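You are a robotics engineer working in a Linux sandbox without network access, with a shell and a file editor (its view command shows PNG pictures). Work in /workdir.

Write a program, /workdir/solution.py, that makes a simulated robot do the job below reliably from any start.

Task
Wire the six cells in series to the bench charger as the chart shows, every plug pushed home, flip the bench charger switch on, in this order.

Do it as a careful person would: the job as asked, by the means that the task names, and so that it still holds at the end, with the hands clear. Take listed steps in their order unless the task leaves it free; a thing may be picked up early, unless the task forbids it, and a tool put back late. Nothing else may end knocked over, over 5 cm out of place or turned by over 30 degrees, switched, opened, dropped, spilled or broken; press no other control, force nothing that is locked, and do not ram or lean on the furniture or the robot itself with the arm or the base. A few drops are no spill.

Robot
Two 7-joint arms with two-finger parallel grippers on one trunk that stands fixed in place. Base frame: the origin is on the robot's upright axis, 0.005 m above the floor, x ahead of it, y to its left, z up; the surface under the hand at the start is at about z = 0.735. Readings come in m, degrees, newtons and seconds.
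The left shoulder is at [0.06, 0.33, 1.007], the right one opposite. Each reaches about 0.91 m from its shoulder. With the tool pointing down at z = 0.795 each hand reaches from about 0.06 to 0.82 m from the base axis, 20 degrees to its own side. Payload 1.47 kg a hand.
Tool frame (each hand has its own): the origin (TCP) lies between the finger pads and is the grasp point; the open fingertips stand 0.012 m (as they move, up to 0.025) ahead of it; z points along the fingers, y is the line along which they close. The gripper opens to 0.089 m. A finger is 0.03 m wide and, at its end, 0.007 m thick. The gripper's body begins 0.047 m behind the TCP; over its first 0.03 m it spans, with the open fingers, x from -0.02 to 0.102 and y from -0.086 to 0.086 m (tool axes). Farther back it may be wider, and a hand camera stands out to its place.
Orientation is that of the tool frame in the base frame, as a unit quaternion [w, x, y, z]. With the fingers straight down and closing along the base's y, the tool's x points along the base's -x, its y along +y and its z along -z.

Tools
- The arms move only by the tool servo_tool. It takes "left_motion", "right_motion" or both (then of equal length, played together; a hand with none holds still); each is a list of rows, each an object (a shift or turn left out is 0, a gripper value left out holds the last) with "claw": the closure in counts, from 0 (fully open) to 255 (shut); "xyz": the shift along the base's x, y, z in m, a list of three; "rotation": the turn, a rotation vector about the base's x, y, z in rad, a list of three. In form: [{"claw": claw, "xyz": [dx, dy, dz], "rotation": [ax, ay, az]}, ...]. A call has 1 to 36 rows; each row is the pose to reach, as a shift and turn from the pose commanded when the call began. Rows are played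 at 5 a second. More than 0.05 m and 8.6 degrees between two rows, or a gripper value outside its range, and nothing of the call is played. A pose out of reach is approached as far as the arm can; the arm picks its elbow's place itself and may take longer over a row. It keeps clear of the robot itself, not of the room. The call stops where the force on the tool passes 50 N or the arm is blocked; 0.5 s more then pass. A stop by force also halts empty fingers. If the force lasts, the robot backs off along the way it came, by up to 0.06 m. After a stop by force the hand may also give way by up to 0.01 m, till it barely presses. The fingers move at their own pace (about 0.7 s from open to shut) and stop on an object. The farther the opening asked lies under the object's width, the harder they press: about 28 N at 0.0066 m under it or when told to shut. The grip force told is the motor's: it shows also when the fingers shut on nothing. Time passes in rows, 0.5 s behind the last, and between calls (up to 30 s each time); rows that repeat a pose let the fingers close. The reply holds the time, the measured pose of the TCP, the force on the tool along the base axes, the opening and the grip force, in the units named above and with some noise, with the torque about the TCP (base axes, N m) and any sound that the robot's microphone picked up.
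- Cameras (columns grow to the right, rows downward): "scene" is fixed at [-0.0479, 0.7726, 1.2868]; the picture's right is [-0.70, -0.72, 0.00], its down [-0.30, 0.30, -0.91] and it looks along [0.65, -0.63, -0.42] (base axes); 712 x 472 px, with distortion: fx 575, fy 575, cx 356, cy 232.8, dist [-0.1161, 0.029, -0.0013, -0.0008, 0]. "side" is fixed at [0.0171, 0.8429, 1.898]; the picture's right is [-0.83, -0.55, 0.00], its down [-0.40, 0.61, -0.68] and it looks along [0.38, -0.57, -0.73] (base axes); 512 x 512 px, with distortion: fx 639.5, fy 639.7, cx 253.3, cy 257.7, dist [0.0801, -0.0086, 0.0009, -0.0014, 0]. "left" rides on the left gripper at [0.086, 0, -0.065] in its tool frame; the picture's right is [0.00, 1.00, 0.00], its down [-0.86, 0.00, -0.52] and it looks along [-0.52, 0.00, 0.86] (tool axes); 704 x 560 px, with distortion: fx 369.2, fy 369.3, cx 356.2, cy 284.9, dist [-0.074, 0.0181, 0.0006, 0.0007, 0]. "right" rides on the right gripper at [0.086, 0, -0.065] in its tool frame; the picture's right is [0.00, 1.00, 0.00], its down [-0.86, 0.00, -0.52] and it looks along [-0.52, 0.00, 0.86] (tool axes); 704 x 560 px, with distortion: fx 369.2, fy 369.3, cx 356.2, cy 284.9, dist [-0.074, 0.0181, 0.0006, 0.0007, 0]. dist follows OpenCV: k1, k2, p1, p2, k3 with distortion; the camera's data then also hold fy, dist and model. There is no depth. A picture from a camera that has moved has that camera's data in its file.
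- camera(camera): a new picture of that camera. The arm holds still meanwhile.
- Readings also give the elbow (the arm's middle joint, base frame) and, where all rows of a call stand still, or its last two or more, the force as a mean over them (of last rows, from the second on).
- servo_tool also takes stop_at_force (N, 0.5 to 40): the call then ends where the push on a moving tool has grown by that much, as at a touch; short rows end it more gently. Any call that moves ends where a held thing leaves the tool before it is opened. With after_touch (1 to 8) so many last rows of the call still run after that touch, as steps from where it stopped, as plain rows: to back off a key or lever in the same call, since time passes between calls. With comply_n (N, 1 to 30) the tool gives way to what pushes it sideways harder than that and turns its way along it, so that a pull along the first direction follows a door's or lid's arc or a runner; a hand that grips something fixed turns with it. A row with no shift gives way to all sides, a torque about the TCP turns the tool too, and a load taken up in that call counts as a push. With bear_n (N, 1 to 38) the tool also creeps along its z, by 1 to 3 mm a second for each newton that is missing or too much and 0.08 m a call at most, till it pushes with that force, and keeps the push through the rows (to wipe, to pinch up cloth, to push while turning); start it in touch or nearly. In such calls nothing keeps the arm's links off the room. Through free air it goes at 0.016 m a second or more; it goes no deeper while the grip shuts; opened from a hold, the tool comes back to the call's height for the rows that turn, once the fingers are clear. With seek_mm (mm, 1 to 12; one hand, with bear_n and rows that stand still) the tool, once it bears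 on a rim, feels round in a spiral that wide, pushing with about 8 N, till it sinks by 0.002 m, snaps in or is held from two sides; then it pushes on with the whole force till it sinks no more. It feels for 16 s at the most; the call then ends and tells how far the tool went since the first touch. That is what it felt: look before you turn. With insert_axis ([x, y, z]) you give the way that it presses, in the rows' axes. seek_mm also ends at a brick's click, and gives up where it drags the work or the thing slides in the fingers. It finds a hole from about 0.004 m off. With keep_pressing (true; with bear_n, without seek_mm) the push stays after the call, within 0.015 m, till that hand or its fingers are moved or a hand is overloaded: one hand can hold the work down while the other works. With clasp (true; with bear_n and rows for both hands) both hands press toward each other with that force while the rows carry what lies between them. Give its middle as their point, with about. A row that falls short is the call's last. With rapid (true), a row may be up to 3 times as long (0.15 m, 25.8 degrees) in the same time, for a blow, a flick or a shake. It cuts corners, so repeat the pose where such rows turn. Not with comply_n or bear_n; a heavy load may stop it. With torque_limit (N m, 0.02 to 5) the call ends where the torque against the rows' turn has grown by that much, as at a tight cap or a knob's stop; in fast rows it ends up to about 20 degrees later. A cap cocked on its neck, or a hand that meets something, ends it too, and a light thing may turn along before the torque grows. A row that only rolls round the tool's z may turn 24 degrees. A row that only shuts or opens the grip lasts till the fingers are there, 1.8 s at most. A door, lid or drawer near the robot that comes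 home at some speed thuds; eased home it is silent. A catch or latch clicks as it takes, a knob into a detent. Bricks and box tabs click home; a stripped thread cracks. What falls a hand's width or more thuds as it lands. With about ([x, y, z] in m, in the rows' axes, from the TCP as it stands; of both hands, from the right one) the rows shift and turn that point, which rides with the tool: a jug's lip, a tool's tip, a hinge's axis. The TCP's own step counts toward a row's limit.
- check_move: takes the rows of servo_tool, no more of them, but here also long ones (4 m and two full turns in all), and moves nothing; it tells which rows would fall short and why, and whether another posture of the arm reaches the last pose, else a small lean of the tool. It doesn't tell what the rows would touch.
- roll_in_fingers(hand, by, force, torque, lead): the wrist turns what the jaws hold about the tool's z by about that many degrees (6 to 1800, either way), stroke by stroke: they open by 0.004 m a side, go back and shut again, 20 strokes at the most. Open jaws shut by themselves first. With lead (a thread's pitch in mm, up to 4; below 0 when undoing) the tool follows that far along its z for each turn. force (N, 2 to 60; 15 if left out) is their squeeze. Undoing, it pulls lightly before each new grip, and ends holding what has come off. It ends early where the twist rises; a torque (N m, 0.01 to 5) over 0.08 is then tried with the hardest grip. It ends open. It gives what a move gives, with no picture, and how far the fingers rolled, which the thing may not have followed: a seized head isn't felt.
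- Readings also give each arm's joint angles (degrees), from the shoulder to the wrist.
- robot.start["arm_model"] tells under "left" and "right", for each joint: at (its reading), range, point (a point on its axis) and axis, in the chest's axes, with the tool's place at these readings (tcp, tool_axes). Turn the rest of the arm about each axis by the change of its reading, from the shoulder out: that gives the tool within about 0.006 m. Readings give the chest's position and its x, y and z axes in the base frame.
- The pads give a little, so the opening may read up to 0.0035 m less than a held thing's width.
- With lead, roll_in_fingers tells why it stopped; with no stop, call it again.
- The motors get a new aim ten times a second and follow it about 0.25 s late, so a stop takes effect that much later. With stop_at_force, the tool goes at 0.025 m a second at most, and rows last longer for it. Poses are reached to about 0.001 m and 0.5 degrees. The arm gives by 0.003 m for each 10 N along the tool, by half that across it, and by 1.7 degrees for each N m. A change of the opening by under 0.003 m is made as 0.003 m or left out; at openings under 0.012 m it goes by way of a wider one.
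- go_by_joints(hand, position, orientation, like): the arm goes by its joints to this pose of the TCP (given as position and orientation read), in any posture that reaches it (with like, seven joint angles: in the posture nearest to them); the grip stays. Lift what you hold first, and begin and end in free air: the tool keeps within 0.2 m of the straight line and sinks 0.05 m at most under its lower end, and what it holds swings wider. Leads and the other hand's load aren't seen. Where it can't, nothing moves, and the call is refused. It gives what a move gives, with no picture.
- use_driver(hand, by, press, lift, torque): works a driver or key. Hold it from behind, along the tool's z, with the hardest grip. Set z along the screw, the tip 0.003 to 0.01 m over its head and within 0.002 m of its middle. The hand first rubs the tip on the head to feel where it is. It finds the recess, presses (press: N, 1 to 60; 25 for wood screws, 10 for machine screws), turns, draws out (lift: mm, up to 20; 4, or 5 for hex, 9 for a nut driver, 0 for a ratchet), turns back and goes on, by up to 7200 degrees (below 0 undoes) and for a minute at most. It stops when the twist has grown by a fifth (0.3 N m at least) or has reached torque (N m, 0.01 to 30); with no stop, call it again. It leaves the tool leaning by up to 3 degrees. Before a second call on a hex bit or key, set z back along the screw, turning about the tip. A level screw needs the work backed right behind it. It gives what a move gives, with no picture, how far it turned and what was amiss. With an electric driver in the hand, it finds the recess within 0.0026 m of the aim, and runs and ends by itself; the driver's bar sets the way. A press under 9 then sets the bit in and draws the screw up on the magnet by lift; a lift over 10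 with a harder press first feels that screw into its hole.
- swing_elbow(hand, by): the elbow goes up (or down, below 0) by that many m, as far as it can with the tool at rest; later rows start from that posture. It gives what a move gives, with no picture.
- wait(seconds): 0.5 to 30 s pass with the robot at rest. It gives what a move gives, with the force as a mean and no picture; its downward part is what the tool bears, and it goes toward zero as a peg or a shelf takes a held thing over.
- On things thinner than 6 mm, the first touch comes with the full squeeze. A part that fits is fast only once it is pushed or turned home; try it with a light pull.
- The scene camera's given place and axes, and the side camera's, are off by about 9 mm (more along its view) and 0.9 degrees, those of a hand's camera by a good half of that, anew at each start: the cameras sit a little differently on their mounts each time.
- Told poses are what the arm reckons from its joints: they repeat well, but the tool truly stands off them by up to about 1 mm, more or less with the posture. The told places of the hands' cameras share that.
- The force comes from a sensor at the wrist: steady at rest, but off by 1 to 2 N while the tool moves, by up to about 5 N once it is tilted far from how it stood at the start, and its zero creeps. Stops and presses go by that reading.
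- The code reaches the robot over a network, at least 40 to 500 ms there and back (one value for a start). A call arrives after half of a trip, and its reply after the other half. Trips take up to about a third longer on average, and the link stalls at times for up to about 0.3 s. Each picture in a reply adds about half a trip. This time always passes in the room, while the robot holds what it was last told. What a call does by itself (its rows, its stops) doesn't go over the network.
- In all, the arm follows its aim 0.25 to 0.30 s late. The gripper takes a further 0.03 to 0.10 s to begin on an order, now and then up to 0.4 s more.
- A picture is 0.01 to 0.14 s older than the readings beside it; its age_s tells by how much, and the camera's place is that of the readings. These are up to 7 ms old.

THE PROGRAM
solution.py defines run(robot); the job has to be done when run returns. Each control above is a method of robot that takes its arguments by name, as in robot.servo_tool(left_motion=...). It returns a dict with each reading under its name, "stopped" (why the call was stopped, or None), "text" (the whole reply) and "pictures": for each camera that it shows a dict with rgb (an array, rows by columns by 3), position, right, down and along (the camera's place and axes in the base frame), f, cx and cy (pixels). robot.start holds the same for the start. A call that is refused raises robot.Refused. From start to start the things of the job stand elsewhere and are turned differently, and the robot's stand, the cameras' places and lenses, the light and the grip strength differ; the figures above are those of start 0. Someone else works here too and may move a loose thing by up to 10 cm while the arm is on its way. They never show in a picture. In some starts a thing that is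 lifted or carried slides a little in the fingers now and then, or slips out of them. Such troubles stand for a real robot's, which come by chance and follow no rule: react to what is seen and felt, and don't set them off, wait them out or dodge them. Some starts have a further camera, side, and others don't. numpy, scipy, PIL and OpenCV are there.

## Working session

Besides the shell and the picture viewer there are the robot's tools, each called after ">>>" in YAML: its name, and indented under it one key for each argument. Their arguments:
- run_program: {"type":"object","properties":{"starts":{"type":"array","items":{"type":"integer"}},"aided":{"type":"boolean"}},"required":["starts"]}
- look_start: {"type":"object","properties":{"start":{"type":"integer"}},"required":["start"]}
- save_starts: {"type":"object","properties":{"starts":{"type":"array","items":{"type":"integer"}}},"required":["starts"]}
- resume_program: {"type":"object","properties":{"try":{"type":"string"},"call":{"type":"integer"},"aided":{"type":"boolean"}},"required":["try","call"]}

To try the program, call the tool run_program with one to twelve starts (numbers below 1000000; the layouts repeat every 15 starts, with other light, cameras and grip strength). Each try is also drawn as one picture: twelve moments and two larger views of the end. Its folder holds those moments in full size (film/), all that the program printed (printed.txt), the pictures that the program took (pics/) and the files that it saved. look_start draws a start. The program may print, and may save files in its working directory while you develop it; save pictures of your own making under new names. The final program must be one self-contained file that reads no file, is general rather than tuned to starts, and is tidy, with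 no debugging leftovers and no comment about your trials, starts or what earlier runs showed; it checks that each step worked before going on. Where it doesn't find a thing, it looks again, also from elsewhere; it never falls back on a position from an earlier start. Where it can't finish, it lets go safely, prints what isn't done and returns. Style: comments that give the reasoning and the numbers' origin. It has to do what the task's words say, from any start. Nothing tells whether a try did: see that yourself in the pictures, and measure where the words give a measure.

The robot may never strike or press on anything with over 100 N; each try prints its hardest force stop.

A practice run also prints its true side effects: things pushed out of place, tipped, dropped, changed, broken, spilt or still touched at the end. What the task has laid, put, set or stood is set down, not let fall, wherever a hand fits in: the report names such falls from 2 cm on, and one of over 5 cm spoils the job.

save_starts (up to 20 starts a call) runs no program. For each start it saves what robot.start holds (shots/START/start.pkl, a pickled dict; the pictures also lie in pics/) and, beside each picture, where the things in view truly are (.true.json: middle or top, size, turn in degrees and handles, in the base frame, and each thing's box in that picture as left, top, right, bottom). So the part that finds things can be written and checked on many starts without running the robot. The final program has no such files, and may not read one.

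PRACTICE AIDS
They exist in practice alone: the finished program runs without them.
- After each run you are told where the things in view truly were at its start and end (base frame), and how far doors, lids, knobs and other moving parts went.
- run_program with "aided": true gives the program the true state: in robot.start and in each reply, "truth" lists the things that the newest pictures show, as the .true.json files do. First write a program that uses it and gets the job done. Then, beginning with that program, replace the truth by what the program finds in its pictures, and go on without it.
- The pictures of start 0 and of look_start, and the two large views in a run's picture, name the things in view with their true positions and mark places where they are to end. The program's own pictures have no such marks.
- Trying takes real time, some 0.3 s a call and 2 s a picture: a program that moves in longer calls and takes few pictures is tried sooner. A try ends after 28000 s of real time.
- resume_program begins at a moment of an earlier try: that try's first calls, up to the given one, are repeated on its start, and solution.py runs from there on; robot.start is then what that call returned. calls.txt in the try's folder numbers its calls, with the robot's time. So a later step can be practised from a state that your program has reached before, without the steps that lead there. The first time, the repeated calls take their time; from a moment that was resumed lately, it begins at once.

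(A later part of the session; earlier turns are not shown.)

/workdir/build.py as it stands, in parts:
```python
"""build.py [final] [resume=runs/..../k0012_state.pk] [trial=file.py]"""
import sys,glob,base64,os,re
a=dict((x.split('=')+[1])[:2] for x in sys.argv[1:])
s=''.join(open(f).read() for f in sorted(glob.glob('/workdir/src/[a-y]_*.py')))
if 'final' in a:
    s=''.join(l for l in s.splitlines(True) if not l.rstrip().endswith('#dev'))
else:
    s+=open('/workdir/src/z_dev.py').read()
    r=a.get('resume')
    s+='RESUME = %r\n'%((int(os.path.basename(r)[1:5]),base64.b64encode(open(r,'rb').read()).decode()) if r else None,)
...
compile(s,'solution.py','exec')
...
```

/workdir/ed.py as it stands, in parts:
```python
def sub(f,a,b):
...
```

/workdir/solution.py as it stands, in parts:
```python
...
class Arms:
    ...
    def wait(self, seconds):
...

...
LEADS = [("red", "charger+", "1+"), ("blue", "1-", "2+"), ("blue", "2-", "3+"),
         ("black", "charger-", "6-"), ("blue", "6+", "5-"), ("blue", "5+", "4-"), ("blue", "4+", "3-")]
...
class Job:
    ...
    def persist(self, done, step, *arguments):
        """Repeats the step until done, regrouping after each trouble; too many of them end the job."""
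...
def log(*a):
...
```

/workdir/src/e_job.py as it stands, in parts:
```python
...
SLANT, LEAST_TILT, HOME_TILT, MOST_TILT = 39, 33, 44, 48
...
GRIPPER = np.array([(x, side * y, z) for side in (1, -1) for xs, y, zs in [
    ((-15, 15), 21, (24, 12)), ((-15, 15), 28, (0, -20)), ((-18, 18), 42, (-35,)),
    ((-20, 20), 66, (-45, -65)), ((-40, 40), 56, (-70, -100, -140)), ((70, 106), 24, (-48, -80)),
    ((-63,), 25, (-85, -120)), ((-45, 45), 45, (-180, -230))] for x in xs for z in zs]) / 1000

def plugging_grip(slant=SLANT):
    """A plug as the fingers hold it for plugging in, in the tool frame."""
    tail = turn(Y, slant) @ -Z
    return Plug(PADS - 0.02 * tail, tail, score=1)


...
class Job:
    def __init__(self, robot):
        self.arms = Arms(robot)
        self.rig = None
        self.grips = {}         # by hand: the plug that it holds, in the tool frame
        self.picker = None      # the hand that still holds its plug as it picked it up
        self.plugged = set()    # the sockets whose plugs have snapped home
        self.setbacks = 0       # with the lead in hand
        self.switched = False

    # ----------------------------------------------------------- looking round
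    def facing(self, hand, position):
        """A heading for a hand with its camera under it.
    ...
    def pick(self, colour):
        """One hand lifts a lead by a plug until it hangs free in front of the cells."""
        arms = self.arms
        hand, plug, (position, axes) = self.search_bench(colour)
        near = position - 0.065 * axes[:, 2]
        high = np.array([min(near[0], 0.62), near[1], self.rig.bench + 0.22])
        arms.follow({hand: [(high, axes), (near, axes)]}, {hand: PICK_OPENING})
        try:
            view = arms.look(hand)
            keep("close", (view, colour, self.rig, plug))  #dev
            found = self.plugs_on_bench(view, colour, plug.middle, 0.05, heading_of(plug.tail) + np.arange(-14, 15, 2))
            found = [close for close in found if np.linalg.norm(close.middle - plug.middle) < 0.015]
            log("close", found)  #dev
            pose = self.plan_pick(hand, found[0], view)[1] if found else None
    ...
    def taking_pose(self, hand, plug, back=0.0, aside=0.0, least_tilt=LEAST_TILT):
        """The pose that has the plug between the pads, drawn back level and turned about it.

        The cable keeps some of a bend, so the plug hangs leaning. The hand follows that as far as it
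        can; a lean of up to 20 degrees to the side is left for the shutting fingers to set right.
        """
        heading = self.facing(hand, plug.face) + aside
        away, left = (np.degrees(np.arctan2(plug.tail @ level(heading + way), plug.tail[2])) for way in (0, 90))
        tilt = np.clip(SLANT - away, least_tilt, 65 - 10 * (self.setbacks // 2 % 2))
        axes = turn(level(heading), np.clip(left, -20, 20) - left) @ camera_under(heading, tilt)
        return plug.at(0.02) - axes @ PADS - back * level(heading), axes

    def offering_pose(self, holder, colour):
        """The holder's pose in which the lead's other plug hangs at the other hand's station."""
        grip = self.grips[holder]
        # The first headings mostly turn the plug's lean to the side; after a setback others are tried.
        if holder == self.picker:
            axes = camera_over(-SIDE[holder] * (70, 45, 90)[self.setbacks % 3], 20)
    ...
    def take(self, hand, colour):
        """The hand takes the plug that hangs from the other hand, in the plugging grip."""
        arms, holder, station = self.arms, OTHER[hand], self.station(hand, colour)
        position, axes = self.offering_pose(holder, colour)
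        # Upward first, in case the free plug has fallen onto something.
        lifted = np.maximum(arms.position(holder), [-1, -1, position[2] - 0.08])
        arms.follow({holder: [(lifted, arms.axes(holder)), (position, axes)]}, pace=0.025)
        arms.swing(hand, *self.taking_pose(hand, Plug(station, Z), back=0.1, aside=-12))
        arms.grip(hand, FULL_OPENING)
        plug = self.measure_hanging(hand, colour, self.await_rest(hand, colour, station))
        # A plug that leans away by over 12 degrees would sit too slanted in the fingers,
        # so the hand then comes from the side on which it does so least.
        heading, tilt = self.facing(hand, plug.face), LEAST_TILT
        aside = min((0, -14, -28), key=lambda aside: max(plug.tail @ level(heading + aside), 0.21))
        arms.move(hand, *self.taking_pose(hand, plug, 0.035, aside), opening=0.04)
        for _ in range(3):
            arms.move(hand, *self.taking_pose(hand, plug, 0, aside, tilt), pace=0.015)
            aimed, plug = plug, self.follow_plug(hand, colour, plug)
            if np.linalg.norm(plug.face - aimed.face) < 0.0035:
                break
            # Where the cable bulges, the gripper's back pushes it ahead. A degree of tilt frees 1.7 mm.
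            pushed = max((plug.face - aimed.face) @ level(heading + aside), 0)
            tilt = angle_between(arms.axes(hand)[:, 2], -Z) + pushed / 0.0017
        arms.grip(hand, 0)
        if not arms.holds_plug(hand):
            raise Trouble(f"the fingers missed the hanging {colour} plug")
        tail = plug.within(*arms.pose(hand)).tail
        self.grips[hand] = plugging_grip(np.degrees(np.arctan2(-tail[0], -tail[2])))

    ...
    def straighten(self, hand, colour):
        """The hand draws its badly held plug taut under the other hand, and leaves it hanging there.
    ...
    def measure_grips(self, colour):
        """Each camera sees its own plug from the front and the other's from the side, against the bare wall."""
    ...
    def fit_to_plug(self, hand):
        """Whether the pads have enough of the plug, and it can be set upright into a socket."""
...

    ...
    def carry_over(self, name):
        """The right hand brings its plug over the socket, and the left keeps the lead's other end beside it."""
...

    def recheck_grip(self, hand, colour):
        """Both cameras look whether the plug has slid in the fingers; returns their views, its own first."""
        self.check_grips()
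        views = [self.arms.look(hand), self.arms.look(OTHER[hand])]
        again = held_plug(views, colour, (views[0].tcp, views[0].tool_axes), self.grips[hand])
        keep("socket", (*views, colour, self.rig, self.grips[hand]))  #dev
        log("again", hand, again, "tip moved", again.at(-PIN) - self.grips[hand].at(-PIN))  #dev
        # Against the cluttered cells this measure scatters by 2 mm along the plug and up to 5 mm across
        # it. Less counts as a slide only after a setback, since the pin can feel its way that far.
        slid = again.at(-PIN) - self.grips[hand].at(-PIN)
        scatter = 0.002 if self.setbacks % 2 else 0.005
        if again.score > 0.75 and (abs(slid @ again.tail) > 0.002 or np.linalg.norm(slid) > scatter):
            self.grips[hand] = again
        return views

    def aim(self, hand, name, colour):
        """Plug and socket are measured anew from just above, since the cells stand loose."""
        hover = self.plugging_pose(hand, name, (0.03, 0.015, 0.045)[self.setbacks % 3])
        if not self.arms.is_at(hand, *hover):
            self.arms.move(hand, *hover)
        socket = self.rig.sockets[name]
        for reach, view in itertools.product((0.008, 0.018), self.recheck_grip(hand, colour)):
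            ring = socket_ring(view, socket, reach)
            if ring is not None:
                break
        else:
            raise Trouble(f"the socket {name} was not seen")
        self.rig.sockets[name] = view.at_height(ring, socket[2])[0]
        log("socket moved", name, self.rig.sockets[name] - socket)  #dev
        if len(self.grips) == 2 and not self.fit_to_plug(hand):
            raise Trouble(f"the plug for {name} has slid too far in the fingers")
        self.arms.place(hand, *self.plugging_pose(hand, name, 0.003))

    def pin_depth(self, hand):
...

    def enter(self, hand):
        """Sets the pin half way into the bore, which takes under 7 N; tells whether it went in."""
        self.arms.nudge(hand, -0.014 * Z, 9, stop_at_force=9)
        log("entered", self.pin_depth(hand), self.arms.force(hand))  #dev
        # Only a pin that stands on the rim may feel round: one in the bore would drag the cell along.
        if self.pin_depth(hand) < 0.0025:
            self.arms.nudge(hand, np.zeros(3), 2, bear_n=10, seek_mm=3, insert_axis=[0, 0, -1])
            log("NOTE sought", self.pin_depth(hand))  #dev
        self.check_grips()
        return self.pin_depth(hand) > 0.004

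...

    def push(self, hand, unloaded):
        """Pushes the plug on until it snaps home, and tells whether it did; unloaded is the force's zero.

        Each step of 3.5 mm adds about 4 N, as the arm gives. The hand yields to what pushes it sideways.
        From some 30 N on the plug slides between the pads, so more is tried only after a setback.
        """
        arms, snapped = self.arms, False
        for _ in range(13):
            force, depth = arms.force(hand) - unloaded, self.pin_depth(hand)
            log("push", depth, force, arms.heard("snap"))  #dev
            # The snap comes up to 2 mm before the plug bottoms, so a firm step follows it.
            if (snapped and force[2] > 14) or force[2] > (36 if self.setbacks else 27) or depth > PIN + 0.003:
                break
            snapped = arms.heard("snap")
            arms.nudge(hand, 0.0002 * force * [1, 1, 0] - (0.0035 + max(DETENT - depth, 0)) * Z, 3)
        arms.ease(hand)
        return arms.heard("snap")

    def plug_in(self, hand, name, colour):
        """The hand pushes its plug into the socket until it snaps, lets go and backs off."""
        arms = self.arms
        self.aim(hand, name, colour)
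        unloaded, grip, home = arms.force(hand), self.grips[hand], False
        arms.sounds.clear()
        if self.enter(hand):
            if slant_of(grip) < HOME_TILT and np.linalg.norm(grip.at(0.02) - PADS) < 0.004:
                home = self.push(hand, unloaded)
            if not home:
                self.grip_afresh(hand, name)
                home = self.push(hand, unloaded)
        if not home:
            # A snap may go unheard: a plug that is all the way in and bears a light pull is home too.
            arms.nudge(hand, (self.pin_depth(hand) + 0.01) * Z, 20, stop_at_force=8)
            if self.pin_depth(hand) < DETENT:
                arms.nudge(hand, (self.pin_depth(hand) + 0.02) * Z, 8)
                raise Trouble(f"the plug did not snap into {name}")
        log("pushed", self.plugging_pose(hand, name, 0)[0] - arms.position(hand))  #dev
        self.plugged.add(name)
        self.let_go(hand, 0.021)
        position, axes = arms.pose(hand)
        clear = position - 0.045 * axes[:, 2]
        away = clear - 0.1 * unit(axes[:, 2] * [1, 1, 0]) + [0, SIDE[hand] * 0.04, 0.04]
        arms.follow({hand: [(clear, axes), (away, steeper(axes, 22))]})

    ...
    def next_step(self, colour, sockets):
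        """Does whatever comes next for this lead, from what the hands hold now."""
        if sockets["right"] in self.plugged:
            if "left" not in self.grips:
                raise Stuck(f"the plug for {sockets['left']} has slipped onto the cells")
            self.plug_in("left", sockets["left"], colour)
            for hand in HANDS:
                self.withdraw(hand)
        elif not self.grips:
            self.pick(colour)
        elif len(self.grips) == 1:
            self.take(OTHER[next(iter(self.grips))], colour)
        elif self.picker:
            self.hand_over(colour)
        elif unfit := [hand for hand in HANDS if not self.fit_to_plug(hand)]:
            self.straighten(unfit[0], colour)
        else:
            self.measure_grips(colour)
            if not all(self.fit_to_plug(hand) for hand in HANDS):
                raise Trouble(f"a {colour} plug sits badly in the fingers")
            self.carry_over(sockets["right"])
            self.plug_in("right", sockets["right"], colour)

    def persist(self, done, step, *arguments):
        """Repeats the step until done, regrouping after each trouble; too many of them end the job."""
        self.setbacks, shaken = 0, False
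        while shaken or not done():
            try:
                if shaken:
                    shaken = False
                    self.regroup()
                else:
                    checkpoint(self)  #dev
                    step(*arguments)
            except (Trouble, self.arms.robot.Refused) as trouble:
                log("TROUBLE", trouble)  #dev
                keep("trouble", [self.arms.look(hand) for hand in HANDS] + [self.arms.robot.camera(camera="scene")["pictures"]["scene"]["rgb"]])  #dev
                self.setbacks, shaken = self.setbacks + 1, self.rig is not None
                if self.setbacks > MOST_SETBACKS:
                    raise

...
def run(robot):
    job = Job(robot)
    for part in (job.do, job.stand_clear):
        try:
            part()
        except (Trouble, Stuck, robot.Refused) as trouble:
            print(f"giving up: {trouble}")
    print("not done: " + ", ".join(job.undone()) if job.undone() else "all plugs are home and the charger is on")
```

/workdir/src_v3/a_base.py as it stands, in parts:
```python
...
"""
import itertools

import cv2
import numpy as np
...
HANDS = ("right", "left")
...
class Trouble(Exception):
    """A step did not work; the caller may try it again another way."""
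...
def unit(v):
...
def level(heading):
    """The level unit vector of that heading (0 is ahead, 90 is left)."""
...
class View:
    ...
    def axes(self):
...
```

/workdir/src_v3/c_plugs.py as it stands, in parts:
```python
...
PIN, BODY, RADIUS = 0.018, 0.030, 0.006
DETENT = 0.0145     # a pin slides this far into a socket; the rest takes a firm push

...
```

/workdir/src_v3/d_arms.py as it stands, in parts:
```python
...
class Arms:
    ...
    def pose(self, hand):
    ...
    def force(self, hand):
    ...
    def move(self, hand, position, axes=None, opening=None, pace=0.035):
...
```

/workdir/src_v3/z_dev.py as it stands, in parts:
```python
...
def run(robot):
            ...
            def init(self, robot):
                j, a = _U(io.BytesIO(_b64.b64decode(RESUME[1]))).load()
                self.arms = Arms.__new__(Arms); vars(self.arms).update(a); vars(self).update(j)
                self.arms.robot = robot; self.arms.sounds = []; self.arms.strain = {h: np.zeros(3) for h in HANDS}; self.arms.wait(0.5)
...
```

```bash
cd /workdir && for s in 114 115 116 117 118 119 120 121 122 123; do echo -n "$s: "; python sm.py 21 $s | grep -o "pick([^ ]*" | sed 's/pick//' | tr '\n' ' '; echo; done; sed -n '/def straighten/,/def measure_grips/p' src/e_job.py; python sm.py 21 | grep -o " R[0-9]* s[0-9.]* L[0-9]* s[0-9.]*" | awk '{print $1,$3}' | tr '\n' ';'; python sm.py 21 | grep -o "ag([^)]*)" | tr '\n' ' '
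```

```text
114: (0.61,-0.28 (0.40,0.39 (0.54,0.34 (0.73,-0.40 (0.47,0.14 (0.68,0.42 (0.74,0.30 
115: (0.66,-0.22 (0.40,0.48 (0.50,0.51 (0.59,-0.31 (0.46,0.28 (0.69,0.48 (0.68,0.41 
116: (0.41,-0.20 (0.41,0.25 (0.43,0.37 (0.61,-0.46 (0.55,0.32 (0.72,0.26 (0.79,0.31 
117: (0.53,-0.31 (0.58,0.43 (0.58,0.35 (0.73,-0.41 (0.59,0.23 (0.72,0.27 (0.76,0.36 
118: (0.44,-0.25 (0.49,0.36 (0.47,0.18 (0.40,-0.36 (0.57,0.25 (0.74,0.30 (0.77,0.19 
119: (0.53,-0.36 (0.42,0.29 (0.41,0.13 (0.63,-0.42 (0.57,0.39 (0.66,0.28 (0.73,0.21 
120: (0.44,-0.24 (0.38,0.19 (0.49,0.37 (0.61,-0.37 (0.58,0.45 (0.72,0.32 (0.74,0.41 
121: (0.59,-0.32 (0.43,0.23 (0.46,0.36 (0.51,-0.42 (0.49,0.30 (0.69,0.37 (0.72,0.25 
122: (0.55,-0.29 (0.47,0.36 (0.54,0.28 (0.38,-0.27 (0.66,0.41 (0.74,0.28 (0.76,0.38 
123: (0.41,-0.27 (0.49,0.36 (0.58,0.32 (0.52,-0.36 (0.49,0.25 (0.70,0.36 (0.74,0.21 
    def straighten(self, hand, colour):
        """The hand draws its badly held plug taut under the other hand, and leaves it hanging there.

        That takes most of the bend out of the cable. A plug that sits too slanted hung leaning
        away, so its cable is bent the other way by as much, since it springs back.
        """
        arms, other, grip = self.arms, OTHER[hand], self.grips[hand]
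        upper, upper_axes = self.offering_pose(other, colour)
        heading, station = self.facing(hand, self.station(hand, colour)), self.station(hand, colour)
        axes = camera_under(heading, np.clip(slant_of(grip), LEAST_TILT, 55))
        sleeve = self.grips[other].placed(upper, upper_axes).at(0.04)
        way = turn(level(heading + 90), np.clip(slant_of(grip) - SLANT, 0, 18)) @ unit(station - sleeve)
        lower = sleeve + (CABLE[colour] - 0.03) * way - axes @ grip.at(0.04)
        apart = SIDE[hand] * 0.04 * Y
        arms.follow({other: [(upper - apart, upper_axes), (upper, upper_axes)],
                     hand: [(lower + apart - 0.08 * way, axes), (lower, axes)]}, pace=0.028)
        arms.nudge(hand, 0.045 * way, 28, stop_at_force=3)
        log("taut", np.linalg.norm(grip.placed(*arms.pose(hand)).at(0.04) - sleeve))  #dev
        slack = station - axes @ grip.middle
        arms.move(hand, slack, axes, pace=0.015)
        self.check_grips()
        self.let_go(hand, 0.05)
        arms.move(hand, slack - 0.07 * level(heading))

    def measure_grips(self, colour):
R38 L39;R38 L43;R39 L41;R41 L39;R37 L39;R39 L41;R40 L39;R39 L38;R40 L41;R38 L42;R40 L39;R40 L39;R46 L39;R38 L43;R40 L40;R41 L40;R39 L42;R40 L40;R39 L41;R38 L40;R38 L42;R39 L40;R39 L41;R38 L39;R39 L40;R40 L40;R39 L38;R40 L41;R39 L39;R40 L42;R38 L39;R40 L40;R38 L43;R44 L38;R38 L43;R40 L42;R40 L41;R39 L40;R40 L40;R44 L38;R39 L39;R40 L40;R40 L40;R39 L32;R38 L38;R38 L42;R39 L41;R38 L38;R38 L44;R40 L40;R39 L42;R38 L40;R39 L41;R38 L42;R38 L40;R39 L40;R44 L42;R40 L39;R38 L39;R38 L41;R40 L40;R44 L39;R39 L44;R38 L41;R39 L41;R38 L38;R38 L43;R39 L43;R43 L39;R50 L38;R38 L42;R38 L41;ag(0.7,-0.4 s1.00) ag(0.1,-0.1 s0.90) ag(1.0,-0.7 s1.00) ag(0.1,0.0 s0.94) ag(1.2,-0.9 s1.00) ag(-0.4,0.3 s0.42) ag(0.7,-0.4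 s1.00) ag(-0.2,-0.0 s0.94) ag(0.4,-0.5 s1.00) ag(0.5,-0.4 s0.94) ag(0.6,-0.2 s0.85) ag(0.3,-0.3 s0.90) ag(0.4,-0.3 s0.77) ag(1.4,-1.4 s0.00) ag(0.8,-0.3 s1.00) ag(0.5,-0.2 s0.94) ag(1.0,-0.6 s0.96) ag(0.4,-0.3 s1.00) ag(1.2,-0.4 s0.84) ag(0.5,-0.4 s1.00) ag(0.5,-0.2 s1.00) ag(0.3,0.1 s0.93) ag(0.3,-0.4 s0.86) ag(-0.0,0.1 s0.83) ag(0.9,-0.8 s0.95) ag(0.8,-0.3 s0.80) ag(0.8,-0.8 s0.82) ag(0.1,0.7 s0.76) ag(0.5,-0.2 s0.84) ag(0.8,-0.3 s0.00) ag(0.6,0.0 s0.84) ag(0.0,0.2 s1.00) ag(0.6,-0.4 s0.92) ag(0.5,0.0 s0.87) ag(1.5,-0.9 s0.84) ag(0.2,-0.1 s1.00) ag(0.9,-0.5 s0.88) ag(-0.6,0.5 s0.90) ag(0.9,-0.9 s0.88) ag(0.3,0.3 s0.78) ag(-0.3,0.1 s0.87) ag(0.7,-0.1 s0.80) ag(0.7,-1.2 s0.76) ag(-0.3,0.1 s0.94) ag(0.4,-0.2 s0.93) ag(0.6,-0.1 s1.00) ag(0.9,-0.6 s0.90) ag(0.5,-0.4 s0.90) ag(1.0,-0.7 s1.00) ag(0.9,-0.7 s0.77) ag(0.5,-0.1 s1.00) ag(0.6,-0.4 s1.00) ag(1.1,-0.7 s0.83) ag(0.1,0.1 s0.96) ag(0.8,-0.4 s0.97) ag(1.6,-1.1 s0.54) ag(0.9,-0.3 s0.86) ag(0.5,-0.3 s0.72) ag(1.1,-0.9 s0.00) ag(1.0,-0.8 s0.96) ag(-0.1,-0.9 s0.97) ag(0.5,-0.5 s0.92) ag(-0.3,0.1 s0.95) ag(0.2,-0.5 s0.96) ag(0.4,-0.2 s1.00) ag(1.2,-1.0 s1.00) ag(0.7,-0.7 s0.95) ag(0.7,-0.7 s0.77) ag(0.1,-0.1 s0.91) ag(-0.0,-0.5 s0.86) ag(0.4,0.1 s0.56) ag(0.1,-0.1 s0.96) ag(0.9,-0.5 s0.80) ag(0.5,0.1 s1.00) ag(0.0,-0.4 s0.60) ag(0.4,0.0 s1.00) ag(0.3,-0.5 s0.86) ag(1.2,-0.8 s0.90) ag(0.6,-0.2 s1.00) ag(0.7,-0.5 s1.00) ag(0.7,0.1 s0.83) ag(0.6,-0.5 s0.87) ag(0.3,-0.1 s0.76) ag(0.8,-0.6 s0.85) ag(1.1,-0.8 s0.83) ag(0.7,0.9 s0.81) ag(0.4,-0.4 s0.97) ag(0.9,-0.7 s0.88) ag(0.5,-0.4 s0.97) ag(1.0,-1.1 s0.88) ag(0.4,0.0 s0.94) ag(0.2,-0.3 s0.85) ag(0.7,-0.3 s1.00) ag(2.1,-1.7 s0.89) ag(0.4,-0.1 s0.95) ag(0.6,-0.7 s0.87) ag(1.8,-1.6 s0.94) ag(0.1,-0.3 s0.84) ag(0.5,-0.4 s0.86) ag(0.0,0.1 s0.84) ag(-0.2,0.0 s1.00) ag(1.2,-0.9 s1.00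) ag(0.4,-0.2 s1.00) ag(-0.2,0.2 s0.87) ag(0.5,-0.3 s0.93) ag(1.0,-0.5 s1.00) ag(0.7,-0.7 s1.00) ag(0.6,-0.2 s1.00) ag(1.0,-0.9 s0.90) ag(0.1,0.1 s0.90) ag(0.7,0.0 s0.96) ag(0.4,-0.4 s0.81) ag(0.6,-0.7 s0.89) ag(1.7,0.4 s0.84) ag(0.8,-0.9 s0.94) ag(1.0,-0.8 s1.00) ag(0.2,0.1 s0.97) ag(1.4,-1.2 s0.92) ag(0.3,-0.1 s0.97) ag(0.9,-0.6 s0.92) ag(0.5,-0.3 s1.00) ag(0.3,0.3 s0.88) ag(-0.0,-0.1 s1.00) ag(0.2,0.1 s0.94) ag(1.1,1.5 s0.71) ag(1.5,-1.0 s0.84) ag(-0.2,-0.1 s0.83) ag(0.8,-0.5 s0.62) ag(0.2,0.3 s0.93) ag(0.5,-0.0 s0.96) ag(0.5,0.0 s0.97) ag(0.3,-0.4 s0.87) ag(0.6,-0.4 s0.95) ag(0.6,-0.5 s0.92) ag(1.0,-0.6 s0.94) ag(0.2,-0.4 s0.94) ag(-0.0,-0.1 s0.95) ag(0.0,-0.6 s0.96) ag(0.5,-0.3 s0.94) ag(0.3,-0.5 s0.88) ag(0.8,-0.0 s0.82) ag(0.2,-0.4 s0.64) ag(0.8,-0.5 s0.93) 
```

```bash
cd /workdir && rm -rf src_v4 && cp -r src src_v4 && cat > e7.py <<'EOF'
from ed import *
sub(A,'import itertools\n','import itertools\nfrom collections import Counter\n')
sub(E,'''def plugging_grip(slant=SLANT):''','''def gripper_gap(a, b):
    """How far apart the convex hulls of two grippers in these poses are; below 0 where they overlap."""
    ways = np.mgrid[-8:9, -8:9, -8:9].reshape(3, -1).T
    ways = unit(ways[np.abs(ways).max(1) == 8])
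    first, second = ((position + GRIPPER @ axes.T) @ ways.T for position, axes in (a, b))
    return (first.min(0) - second.max(0)).max()


def plugging_grip(slant=SLANT):''')
sub(E,'''        self.setbacks = 0       # with the lead in hand
''','''        self.setbacks = 0       # with the lead in hand
        self.misses = Counter()     # by socket: the attempts at it that came to nothing
''')
sub(E,'''        heading, tilt = self.facing(hand, plug.face), LEAST_TILT
        aside = min((0, -14, -28), key=lambda aside: max(plug.tail @ level(heading + aside), 0.21))
        arms.move(hand, *self.taking_pose(hand, plug, 0.035, aside), opening=0.04)
''','''        heading = self.facing(hand, plug.face)
        aside = min((0, -14, -28), key=lambda aside: max(plug.tail @ level(heading + aside), 0.21))
        # A coiled lead hangs short, and the hand must then lean back from the holder. The hulls
        # bridge the grippers' hollows, so they may overlap by a centimetre before these touch.
        for tilt in range(LEAST_TILT, 66, 2):
            if gripper_gap(self.taking_pose(hand, plug, 0, aside, tilt), arms.pose(holder)) > -0.012:
                break
        else:
            raise Trouble(f"the {colour} plug hangs too near the other hand")
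        arms.move(hand, *self.taking_pose(hand, plug, 0.035, aside, tilt), opening=0.04)
''')
sub(E,'''    def recheck_grip(self, hand, colour):''','''    def recheck_grip(self, hand, colour, misses):''')
sub(E,'''it. Less counts as a slide only after a setback, since''','''it. Less counts as a slide only after a miss, since''')
sub(E,'''0.002 if self.setbacks % 2 else 0.005''','''0.002 if misses % 2 else 0.005''')
sub(E,'''    def aim(self, hand, name, colour):''','''    def aim(self, hand, name, colour, misses):''')
sub(E,'''(0.03, 0.015, 0.045)[self.setbacks % 3])''','''(0.03, 0.045, 0.015)[misses % 3])''')
sub(E,'''self.recheck_grip(hand, colour))''','''self.recheck_grip(hand, colour, misses))''')
sub(E,'''        if self.pin_depth(hand) < 0.0025:''','''        if self.pin_depth(hand) < ENTERED:''')
sub(E,'''        return self.pin_depth(hand) > 0.004''','''        return self.pin_depth(hand) > ENTERED''')
sub(C,'''DETENT = 0.0145 ''','''ENTERED = 0.004     # a pin's pointed tip sinks up to 3 mm into a socket's mouth without finding the bore
DETENT = 0.0145 ''')
sub(E,'''    def push(self, hand, unloaded):''','''    def push(self, hand, unloaded, most):''')
sub(E,'''        From some 30 N on the plug slides between the pads, so more is tried only after a setback.
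''','')
sub(E,'''force[2] > (36 if self.setbacks else 27) or''','''force[2] > most or''')
sub(E,'''        arms = self.arms
        self.aim(hand, name, colour)
        unloaded, grip, home = arms.force(hand), self.grips[hand], False
''','''        arms, misses = self.arms, self.attempts[name]
        self.attempts[name] += 1
        self.aim(hand, name, colour, misses)
        unloaded, grip, home = arms.force(hand), self.grips[hand], False
        # From some 30 N on a plug slides between the pads, so the 35 N that it may take are tried last.
        most = 27 if misses < 2 else 36
''')
sub(E,'''        self.misses = Counter()     # by socket: the attempts at it that came to nothing
''','''        self.attempts = Counter()       # by socket
''')
s=open('src/e_job.py').read().replace('self.push(hand, unloaded)','self.push(hand, unloaded, most)');open('src/e_job.py','w').write(s)
sub(E,'''            self.straighten(unfit[0], colour)
        else:
            self.measure_grips(colour)
            if not all(self.fit_to_plug(hand) for hand in HANDS):
                raise Trouble(f"a {colour} plug sits badly in the fingers")
            self.carry_over(sockets["right"])
            self.plug_in("right", sockets["right"], colour)
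''','''            self.straighten(unfit[0], colour)
            raise Trouble(f"the {colour} plug sat badly in the {unfit[0]} hand")
        else:
            self.measure_grips(colour)
            if all(self.fit_to_plug(hand) for hand in HANDS):
                self.carry_over(sockets["right"])
                self.plug_in("right", sockets["right"], colour)
''')
sub(E,'''            except (Trouble, self.arms.robot.Refused) as trouble:''','''            except (Trouble, ValueError, self.arms.robot.Refused) as trouble:      # a ValueError is a failed fit''')
sub(E,'''        except (Trouble, Stuck, robot.Refused) as trouble:''','''        except (Trouble, Stuck, ValueError, robot.Refused) as trouble:''')
sub('z_dev.py','''vars(self).update(j)''','''self.attempts = Counter(); vars(self).update(j)''')
EOF
python e7.py; cat tr_one.py; ls runs/021_start120/*state* | head -14
```

```text
def trial(robot):
    job = Job(robot); job.arms.sounds = []
    colour, right, left = next(l for l in LEADS if l[2] not in job.plugged)
    job.persist(lambda: left in job.plugged, job.next_step, colour, {"right": right, "left": left})
runs/021_start120/k0000_state.pk
runs/021_start120/k0032_state.pk
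runs/021_start120/k0042_state.pk
runs/021_start120/k0056_state.pk
runs/021_start120/k0059_state.pk
runs/021_start120/k0081_state.pk
runs/021_start120/k0096_state.pk
runs/021_start120/k0110_state.pk
runs/021_start120/k0120_state.pk
runs/021_start120/k0134_state.pk
runs/021_start120/k0137_state.pk
runs/021_start120/k0151_state.pk
runs/021_start120/k0166_state.pk
runs/021_start120/k0180_state.pk
```

```bash
cd /workdir && cat > mb.py <<'EOF'
"""mb.py trial.py RUN:START:CALL ...: one dev build that resumes from whichever of these moments it is started at"""
import sys,os,re,base64,subprocess
subprocess.run(['python','build.py','trial='+sys.argv[1]])
R={}
for x in sys.argv[2:]:
    r,s,c=x.split(':');d='runs/%03d_start%s'%(int(r),s)
    t=float(re.search(r'\[%s (\d+)\] CHECKPOINT'%c,open(d+'/log.txt').read())[1])
    R[t]=(int(c),base64.b64encode(open(d+'/k%04d_state.pk'%int(c),'rb').read()).decode())
print(sorted(R))
open('solution.py','a').write('''
RESUMES = %r
_run2 = run
def run(robot):
    global RESUME
    RESUME = RESUMES[min(RESUMES, key=lambda t: abs(t - robot.start["t"]))]
    _run2(robot)
'''%R)
EOF
cat > tr_drop.py <<'EOF'
def trial(robot):
    job = Job(robot); job.arms.sounds = []
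    colour, right, left = next(l for l in LEADS if l[2] not in job.plugged)
    if len(job.grips) == 2:
        job.measure_grips(colour); job.carry_over(right)
        hand = {151: "right", 81: "left"}.get(RESUME[0], "left")
    else:
        hand = next(iter(job.grips))
    job.arms.grip(hand, 0.03); job.arms.wait(1); job.arms.grip(hand, 0)
    job.persist(lambda: left in job.plugged, job.next_step, colour, {"right": right, "left": left})
EOF
python mb.py tr_drop.py 21:120:42 21:120:59 21:120:81 21:120:120 21:120:137 21:120:151
```

```text
1496 lines
[64.0, 90.0, 127.0, 190.0, 218.0, 239.0]
```

>>> resume_program:
  try: "021_start120"
  call: 42

```text
start 120: the program ran to its end; ended at 233 s after 106 calls; force stops 0; side effects: none; picture: runs/022_start120/film.png
truly, at the start (base frame, m): blue lead middle [0.474, 0.168, 0.74]; blue plug middle [0.409, 0.222, 0.743], turned -115.0 degrees; blue plug middle [0.391, 0.184, 0.743], turned -115.0 degrees; blue lead middle [0.584, 0.35, 0.74]; blue plug middle [0.517, 0.402, 0.743], turned -113.0 degrees; blue plug middle [0.501, 0.363, 0.743], turned -113.0 degrees; blue lead middle [0.672, 0.424, 0.74]; blue plug middle [0.612, 0.484, 0.743], turned -120.0 degrees; blue plug middle [0.591, 0.447, 0.743], turned -120.0 degrees; blue lead middle [0.816, 0.338, 0.74]; blue plug middle [0.732, 0.326, 0.743], turned -67.0 degrees; blue plug middle [0.748, 0.288, 0.743], turned -67.0 degrees; blue lead middle [0.833, 0.4, 0.74]; blue plug middle [0.763, 0.444, 0.743], turned -109.0 degrees; blue plug middle [0.748, 0.405, 0.743], turned -105.0 degrees; red lead middle [0.566, -0.226, 0.74]
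truly, at the end (base frame, m): blue lead middle [0.474, 0.168, 0.74]; blue plug middle [0.409, 0.222, 0.743], turned -115.0 degrees; blue plug middle [0.391, 0.184, 0.743], turned -115.0 degrees; blue lead middle [0.584, 0.35, 0.74]; blue plug middle [0.517, 0.402, 0.743], turned -113.0 degrees; blue plug middle [0.501, 0.363, 0.743], turned -113.0 degrees; blue lead middle [0.672, 0.424, 0.74]; blue plug middle [0.612, 0.484, 0.743], turned -120.0 degrees; blue plug middle [0.591, 0.447, 0.743], turned -120.0 degrees; blue lead middle [0.816, 0.338, 0.74]; blue plug middle [0.732, 0.326, 0.743], turned -67.0 degrees; blue plug middle [0.748, 0.288, 0.743], turned -67.0 degrees; blue lead middle [0.833, 0.4, 0.74]; blue plug middle [0.763, 0.444, 0.743], turned -109.0 degrees; blue plug middle [0.748, 0.405, 0.743], turned -105.0 degrees; red lead middle [0.634, -0.051, 0.858]
calls 148 sim 232.9 real 413
```

>>> resume_program:
  try: "021_start120"
  call: 59

```text
start 120: the program ran to its end; ended at 186 s after 91 calls; force stops 0; side effects: none; picture: runs/023_start120/film.png
truly, at the start (base frame, m): blue lead middle [0.474, 0.168, 0.74]; blue plug middle [0.409, 0.222, 0.743], turned -115.0 degrees; blue plug middle [0.391, 0.184, 0.743], turned -115.0 degrees; blue lead middle [0.584, 0.35, 0.74]; blue plug middle [0.517, 0.402, 0.743], turned -113.0 degrees; blue plug middle [0.501, 0.363, 0.743], turned -113.0 degrees; blue lead middle [0.672, 0.424, 0.74]; blue plug middle [0.612, 0.484, 0.743], turned -120.0 degrees; blue plug middle [0.591, 0.447, 0.743], turned -120.0 degrees; blue lead middle [0.816, 0.338, 0.74]; blue plug middle [0.732, 0.326, 0.743], turned -67.0 degrees; blue plug middle [0.748, 0.288, 0.743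], turned -67.0 degrees; blue lead middle [0.833, 0.4, 0.74]; blue plug middle [0.763, 0.444, 0.743], turned -109.0 degrees; blue plug middle [0.748, 0.405, 0.743], turned -105.0 degrees; red lead middle [0.566, -0.226, 0.74]
truly, at the end (base frame, m): blue lead middle [0.474, 0.168, 0.74]; blue plug middle [0.409, 0.222, 0.743], turned -115.0 degrees; blue plug middle [0.391, 0.184, 0.743], turned -115.0 degrees; blue lead middle [0.584, 0.35, 0.74]; blue plug middle [0.517, 0.402, 0.743], turned -113.0 degrees; blue plug middle [0.501, 0.363, 0.743], turned -113.0 degrees; blue lead middle [0.672, 0.424, 0.74]; blue plug middle [0.612, 0.484, 0.743], turned -120.0 degrees; blue plug middle [0.591, 0.447, 0.743], turned -120.0 degrees; blue lead middle [0.816, 0.338, 0.74]; blue plug middle [0.732, 0.326, 0.743], turned -67.0 degrees; blue plug middle [0.748, 0.288, 0.743], turned -67.0 degrees; blue lead middle [0.833, 0.4, 0.74]; blue plug middle [0.763, 0.444, 0.743], turned -109.0 degrees; blue plug middle [0.748, 0.405, 0.743], turned -105.0 degrees; red lead middle [0.481, 0.15, 0.756]
<run_path>.Trouble: a move of the left hand fell short (out of reach)
calls 150 sim 185.4 real 176
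```

>>> resume_program:
  try: "021_start120"
  call: 81

```text
start 120: the program ran to its end; ended at 220 s after 62 calls; force stops 0; side effects: none; picture: runs/024_start120/film.png
truly, at the start (base frame, m): blue lead middle [0.474, 0.168, 0.74]; blue plug middle [0.409, 0.222, 0.743], turned -115.0 degrees; blue plug middle [0.391, 0.184, 0.743], turned -115.0 degrees; blue lead middle [0.584, 0.35, 0.74]; blue plug middle [0.517, 0.402, 0.743], turned -113.0 degrees; blue plug middle [0.501, 0.363, 0.743], turned -113.0 degrees; blue lead middle [0.672, 0.424, 0.74]; blue plug middle [0.612, 0.484, 0.743], turned -120.0 degrees; blue plug middle [0.591, 0.447, 0.743], turned -120.0 degrees; blue lead middle [0.816, 0.338, 0.74]; blue plug middle [0.732, 0.326, 0.743], turned -67.0 degrees; blue plug middle [0.748, 0.288, 0.743], turned -67.0 degrees; blue lead middle [0.833, 0.4, 0.74]; blue plug middle [0.763, 0.444, 0.743], turned -109.0 degrees; blue plug middle [0.748, 0.405, 0.743], turned -105.0 degrees; red lead middle [0.566, -0.226, 0.74]
truly, at the end (base frame, m): blue lead middle [0.474, 0.168, 0.74]; blue plug middle [0.409, 0.222, 0.743], turned -115.0 degrees; blue plug middle [0.391, 0.184, 0.743], turned -115.0 degrees; blue lead middle [0.584, 0.35, 0.74]; blue plug middle [0.517, 0.402, 0.743], turned -113.0 degrees; blue plug middle [0.501, 0.363, 0.743], turned -113.0 degrees; blue lead middle [0.672, 0.424, 0.74]; blue plug middle [0.612, 0.484, 0.743], turned -120.0 degrees; blue plug middle [0.591, 0.447, 0.743], turned -120.0 degrees; blue lead middle [0.816, 0.338, 0.74]; blue plug middle [0.732, 0.326, 0.743], turned -67.0 degrees; blue plug middle [0.748, 0.288, 0.743], turned -67.0 degrees; blue lead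 middle [0.833, 0.4, 0.74]; blue plug middle [0.763, 0.444, 0.743], turned -109.0 degrees; blue plug middle [0.748, 0.405, 0.743], turned -105.0 degrees; red lead middle [0.704, -0.058, 0.845]
calls 143 sim 219.9 real 261
```

>>> resume_program:
  try: "021_start120"
  call: 120

```text
start 120: the program ran to its end; ended at 330 s after 90 calls; force stops 0; side effects: none; picture: runs/025_start120/film.png
truly, at the start (base frame, m): blue lead middle [0.474, 0.168, 0.74]; blue plug middle [0.409, 0.222, 0.743], turned -115.0 degrees; blue plug middle [0.391, 0.184, 0.743], turned -115.0 degrees; blue lead middle [0.584, 0.35, 0.74]; blue plug middle [0.517, 0.402, 0.743], turned -113.0 degrees; blue plug middle [0.501, 0.363, 0.743], turned -113.0 degrees; blue lead middle [0.672, 0.424, 0.74]; blue plug middle [0.612, 0.484, 0.743], turned -120.0 degrees; blue plug middle [0.591, 0.447, 0.743], turned -120.0 degrees; blue lead middle [0.816, 0.338, 0.74]; blue plug middle [0.732, 0.326, 0.743], turned -67.0 degrees; blue plug middle [0.748, 0.288, 0.743], turned -67.0 degrees; blue lead middle [0.833, 0.4, 0.74]; blue plug middle [0.763, 0.444, 0.743], turned -109.0 degrees; blue plug middle [0.748, 0.405, 0.743], turned -105.0 degrees; red lead middle [0.566, -0.226, 0.74]
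truly, at the end (base frame, m): blue lead middle [0.455, 0.087, 0.741]; blue plug middle [0.458, 0.171, 0.743], turned -167.0 degrees; blue plug middle [0.431, 0.165, 0.744], turned -180.0 degrees; blue lead middle [0.673, 0.054, 0.926]; blue plug middle [0.672, 0.028, 0.844], turned 78.0 degrees; blue plug middle [0.672, 0.075, 0.844], turned 81.0 degrees; blue lead middle [0.672, 0.424, 0.74]; blue plug middle [0.612, 0.484, 0.743], turned -120.0 degrees; blue plug middle [0.591, 0.447, 0.743], turned -120.0 degrees; blue lead middle [0.816, 0.338, 0.74]; blue plug middle [0.732, 0.326, 0.743], turned -67.0 degrees; blue plug middle [0.748, 0.288, 0.743], turned -67.0 degrees; blue lead middle [0.833, 0.4, 0.74]; blue plug middle [0.763, 0.444, 0.743], turned -109.0 degrees; blue plug middle [0.748, 0.405, 0.743], turned -105.0 degrees; red lead middle [0.728, -0.054, 0.865]
calls 210 sim 329.6 real 336
```

>>> resume_program:
  try: "021_start120"
  call: 137

```text
start 120: the program ran to its end; ended at 434 s after 138 calls; force stops 0; side effects: none; picture: runs/026_start120/film.png
truly, at the start (base frame, m): blue lead middle [0.474, 0.168, 0.74]; blue plug middle [0.409, 0.222, 0.743], turned -115.0 degrees; blue plug middle [0.391, 0.184, 0.743], turned -115.0 degrees; blue lead middle [0.584, 0.35, 0.74]; blue plug middle [0.517, 0.402, 0.743], turned -113.0 degrees; blue plug middle [0.501, 0.363, 0.743], turned -113.0 degrees; blue lead middle [0.672, 0.424, 0.74]; blue plug middle [0.612, 0.484, 0.743], turned -120.0 degrees; blue plug middle [0.591, 0.447, 0.743], turned -120.0 degrees; blue lead middle [0.816, 0.338, 0.74]; blue plug middle [0.732, 0.326, 0.743], turned -67.0 degrees; blue plug middle [0.748, 0.288, 0.743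], turned -67.0 degrees; blue lead middle [0.833, 0.4, 0.74]; blue plug middle [0.763, 0.444, 0.743], turned -109.0 degrees; blue plug middle [0.748, 0.405, 0.743], turned -105.0 degrees; red lead middle [0.566, -0.226, 0.74]
truly, at the end (base frame, m): blue lead middle [0.662, 0.034, 0.914]; blue plug middle [0.672, 0.027, 0.845], turned -168.0 degrees; blue plug middle [0.672, 0.076, 0.845], turned -27.0 degrees; blue lead middle [0.584, 0.35, 0.74]; blue plug middle [0.517, 0.402, 0.743], turned -113.0 degrees; blue plug middle [0.501, 0.363, 0.743], turned -113.0 degrees; blue lead middle [0.672, 0.424, 0.74]; blue plug middle [0.612, 0.484, 0.743], turned -120.0 degrees; blue plug middle [0.591, 0.447, 0.743], turned -120.0 degrees; blue lead middle [0.816, 0.338, 0.74]; blue plug middle [0.732, 0.326, 0.743], turned -67.0 degrees; blue plug middle [0.748, 0.288, 0.743], turned -67.0 degrees; blue lead middle [0.833, 0.4, 0.74]; blue plug middle [0.763, 0.444, 0.743], turned -109.0 degrees; blue plug middle [0.748, 0.405, 0.743], turned -105.0 degrees; red lead middle [0.728, -0.054, 0.865]
calls 275 sim 433.7 real 470
```

>>> resume_program:
  try: "021_start120"
  call: 151

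```text
start 120: the program ran to its end; ended at 332 s after 61 calls; force stops 0; side effects: none; picture: runs/027_start120/film.png
truly, at the start (base frame, m): blue lead middle [0.474, 0.168, 0.74]; blue plug middle [0.409, 0.222, 0.743], turned -115.0 degrees; blue plug middle [0.391, 0.184, 0.743], turned -115.0 degrees; blue lead middle [0.584, 0.35, 0.74]; blue plug middle [0.517, 0.402, 0.743], turned -113.0 degrees; blue plug middle [0.501, 0.363, 0.743], turned -113.0 degrees; blue lead middle [0.672, 0.424, 0.74]; blue plug middle [0.612, 0.484, 0.743], turned -120.0 degrees; blue plug middle [0.591, 0.447, 0.743], turned -120.0 degrees; blue lead middle [0.816, 0.338, 0.74]; blue plug middle [0.732, 0.326, 0.743], turned -67.0 degrees; blue plug middle [0.748, 0.288, 0.743], turned -67.0 degrees; blue lead middle [0.833, 0.4, 0.74]; blue plug middle [0.763, 0.444, 0.743], turned -109.0 degrees; blue plug middle [0.748, 0.405, 0.743], turned -105.0 degrees; red lead middle [0.566, -0.226, 0.74]
truly, at the end (base frame, m): blue lead middle [0.648, 0.049, 0.917]; blue plug middle [0.672, 0.028, 0.844], turned -13.0 degrees; blue plug middle [0.672, 0.076, 0.844], turned 87.0 degrees; blue lead middle [0.584, 0.35, 0.74]; blue plug middle [0.517, 0.402, 0.743], turned -113.0 degrees; blue plug middle [0.501, 0.363, 0.743], turned -113.0 degrees; blue lead middle [0.672, 0.424, 0.74]; blue plug middle [0.612, 0.484, 0.743], turned -120.0 degrees; blue plug middle [0.591, 0.447, 0.743], turned -120.0 degrees; blue lead middle [0.816, 0.338, 0.74]; blue plug middle [0.732, 0.326, 0.743], turned -67.0 degrees; blue plug middle [0.748, 0.288, 0.743], turned -67.0 degrees; blue lead middle [0.833, 0.4, 0.74]; blue plug middle [0.763, 0.444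, 0.743], turned -109.0 degrees; blue plug middle [0.748, 0.405, 0.743], turned -105.0 degrees; red lead middle [0.728, -0.054, 0.865]
calls 212 sim 332.2 real 219
```

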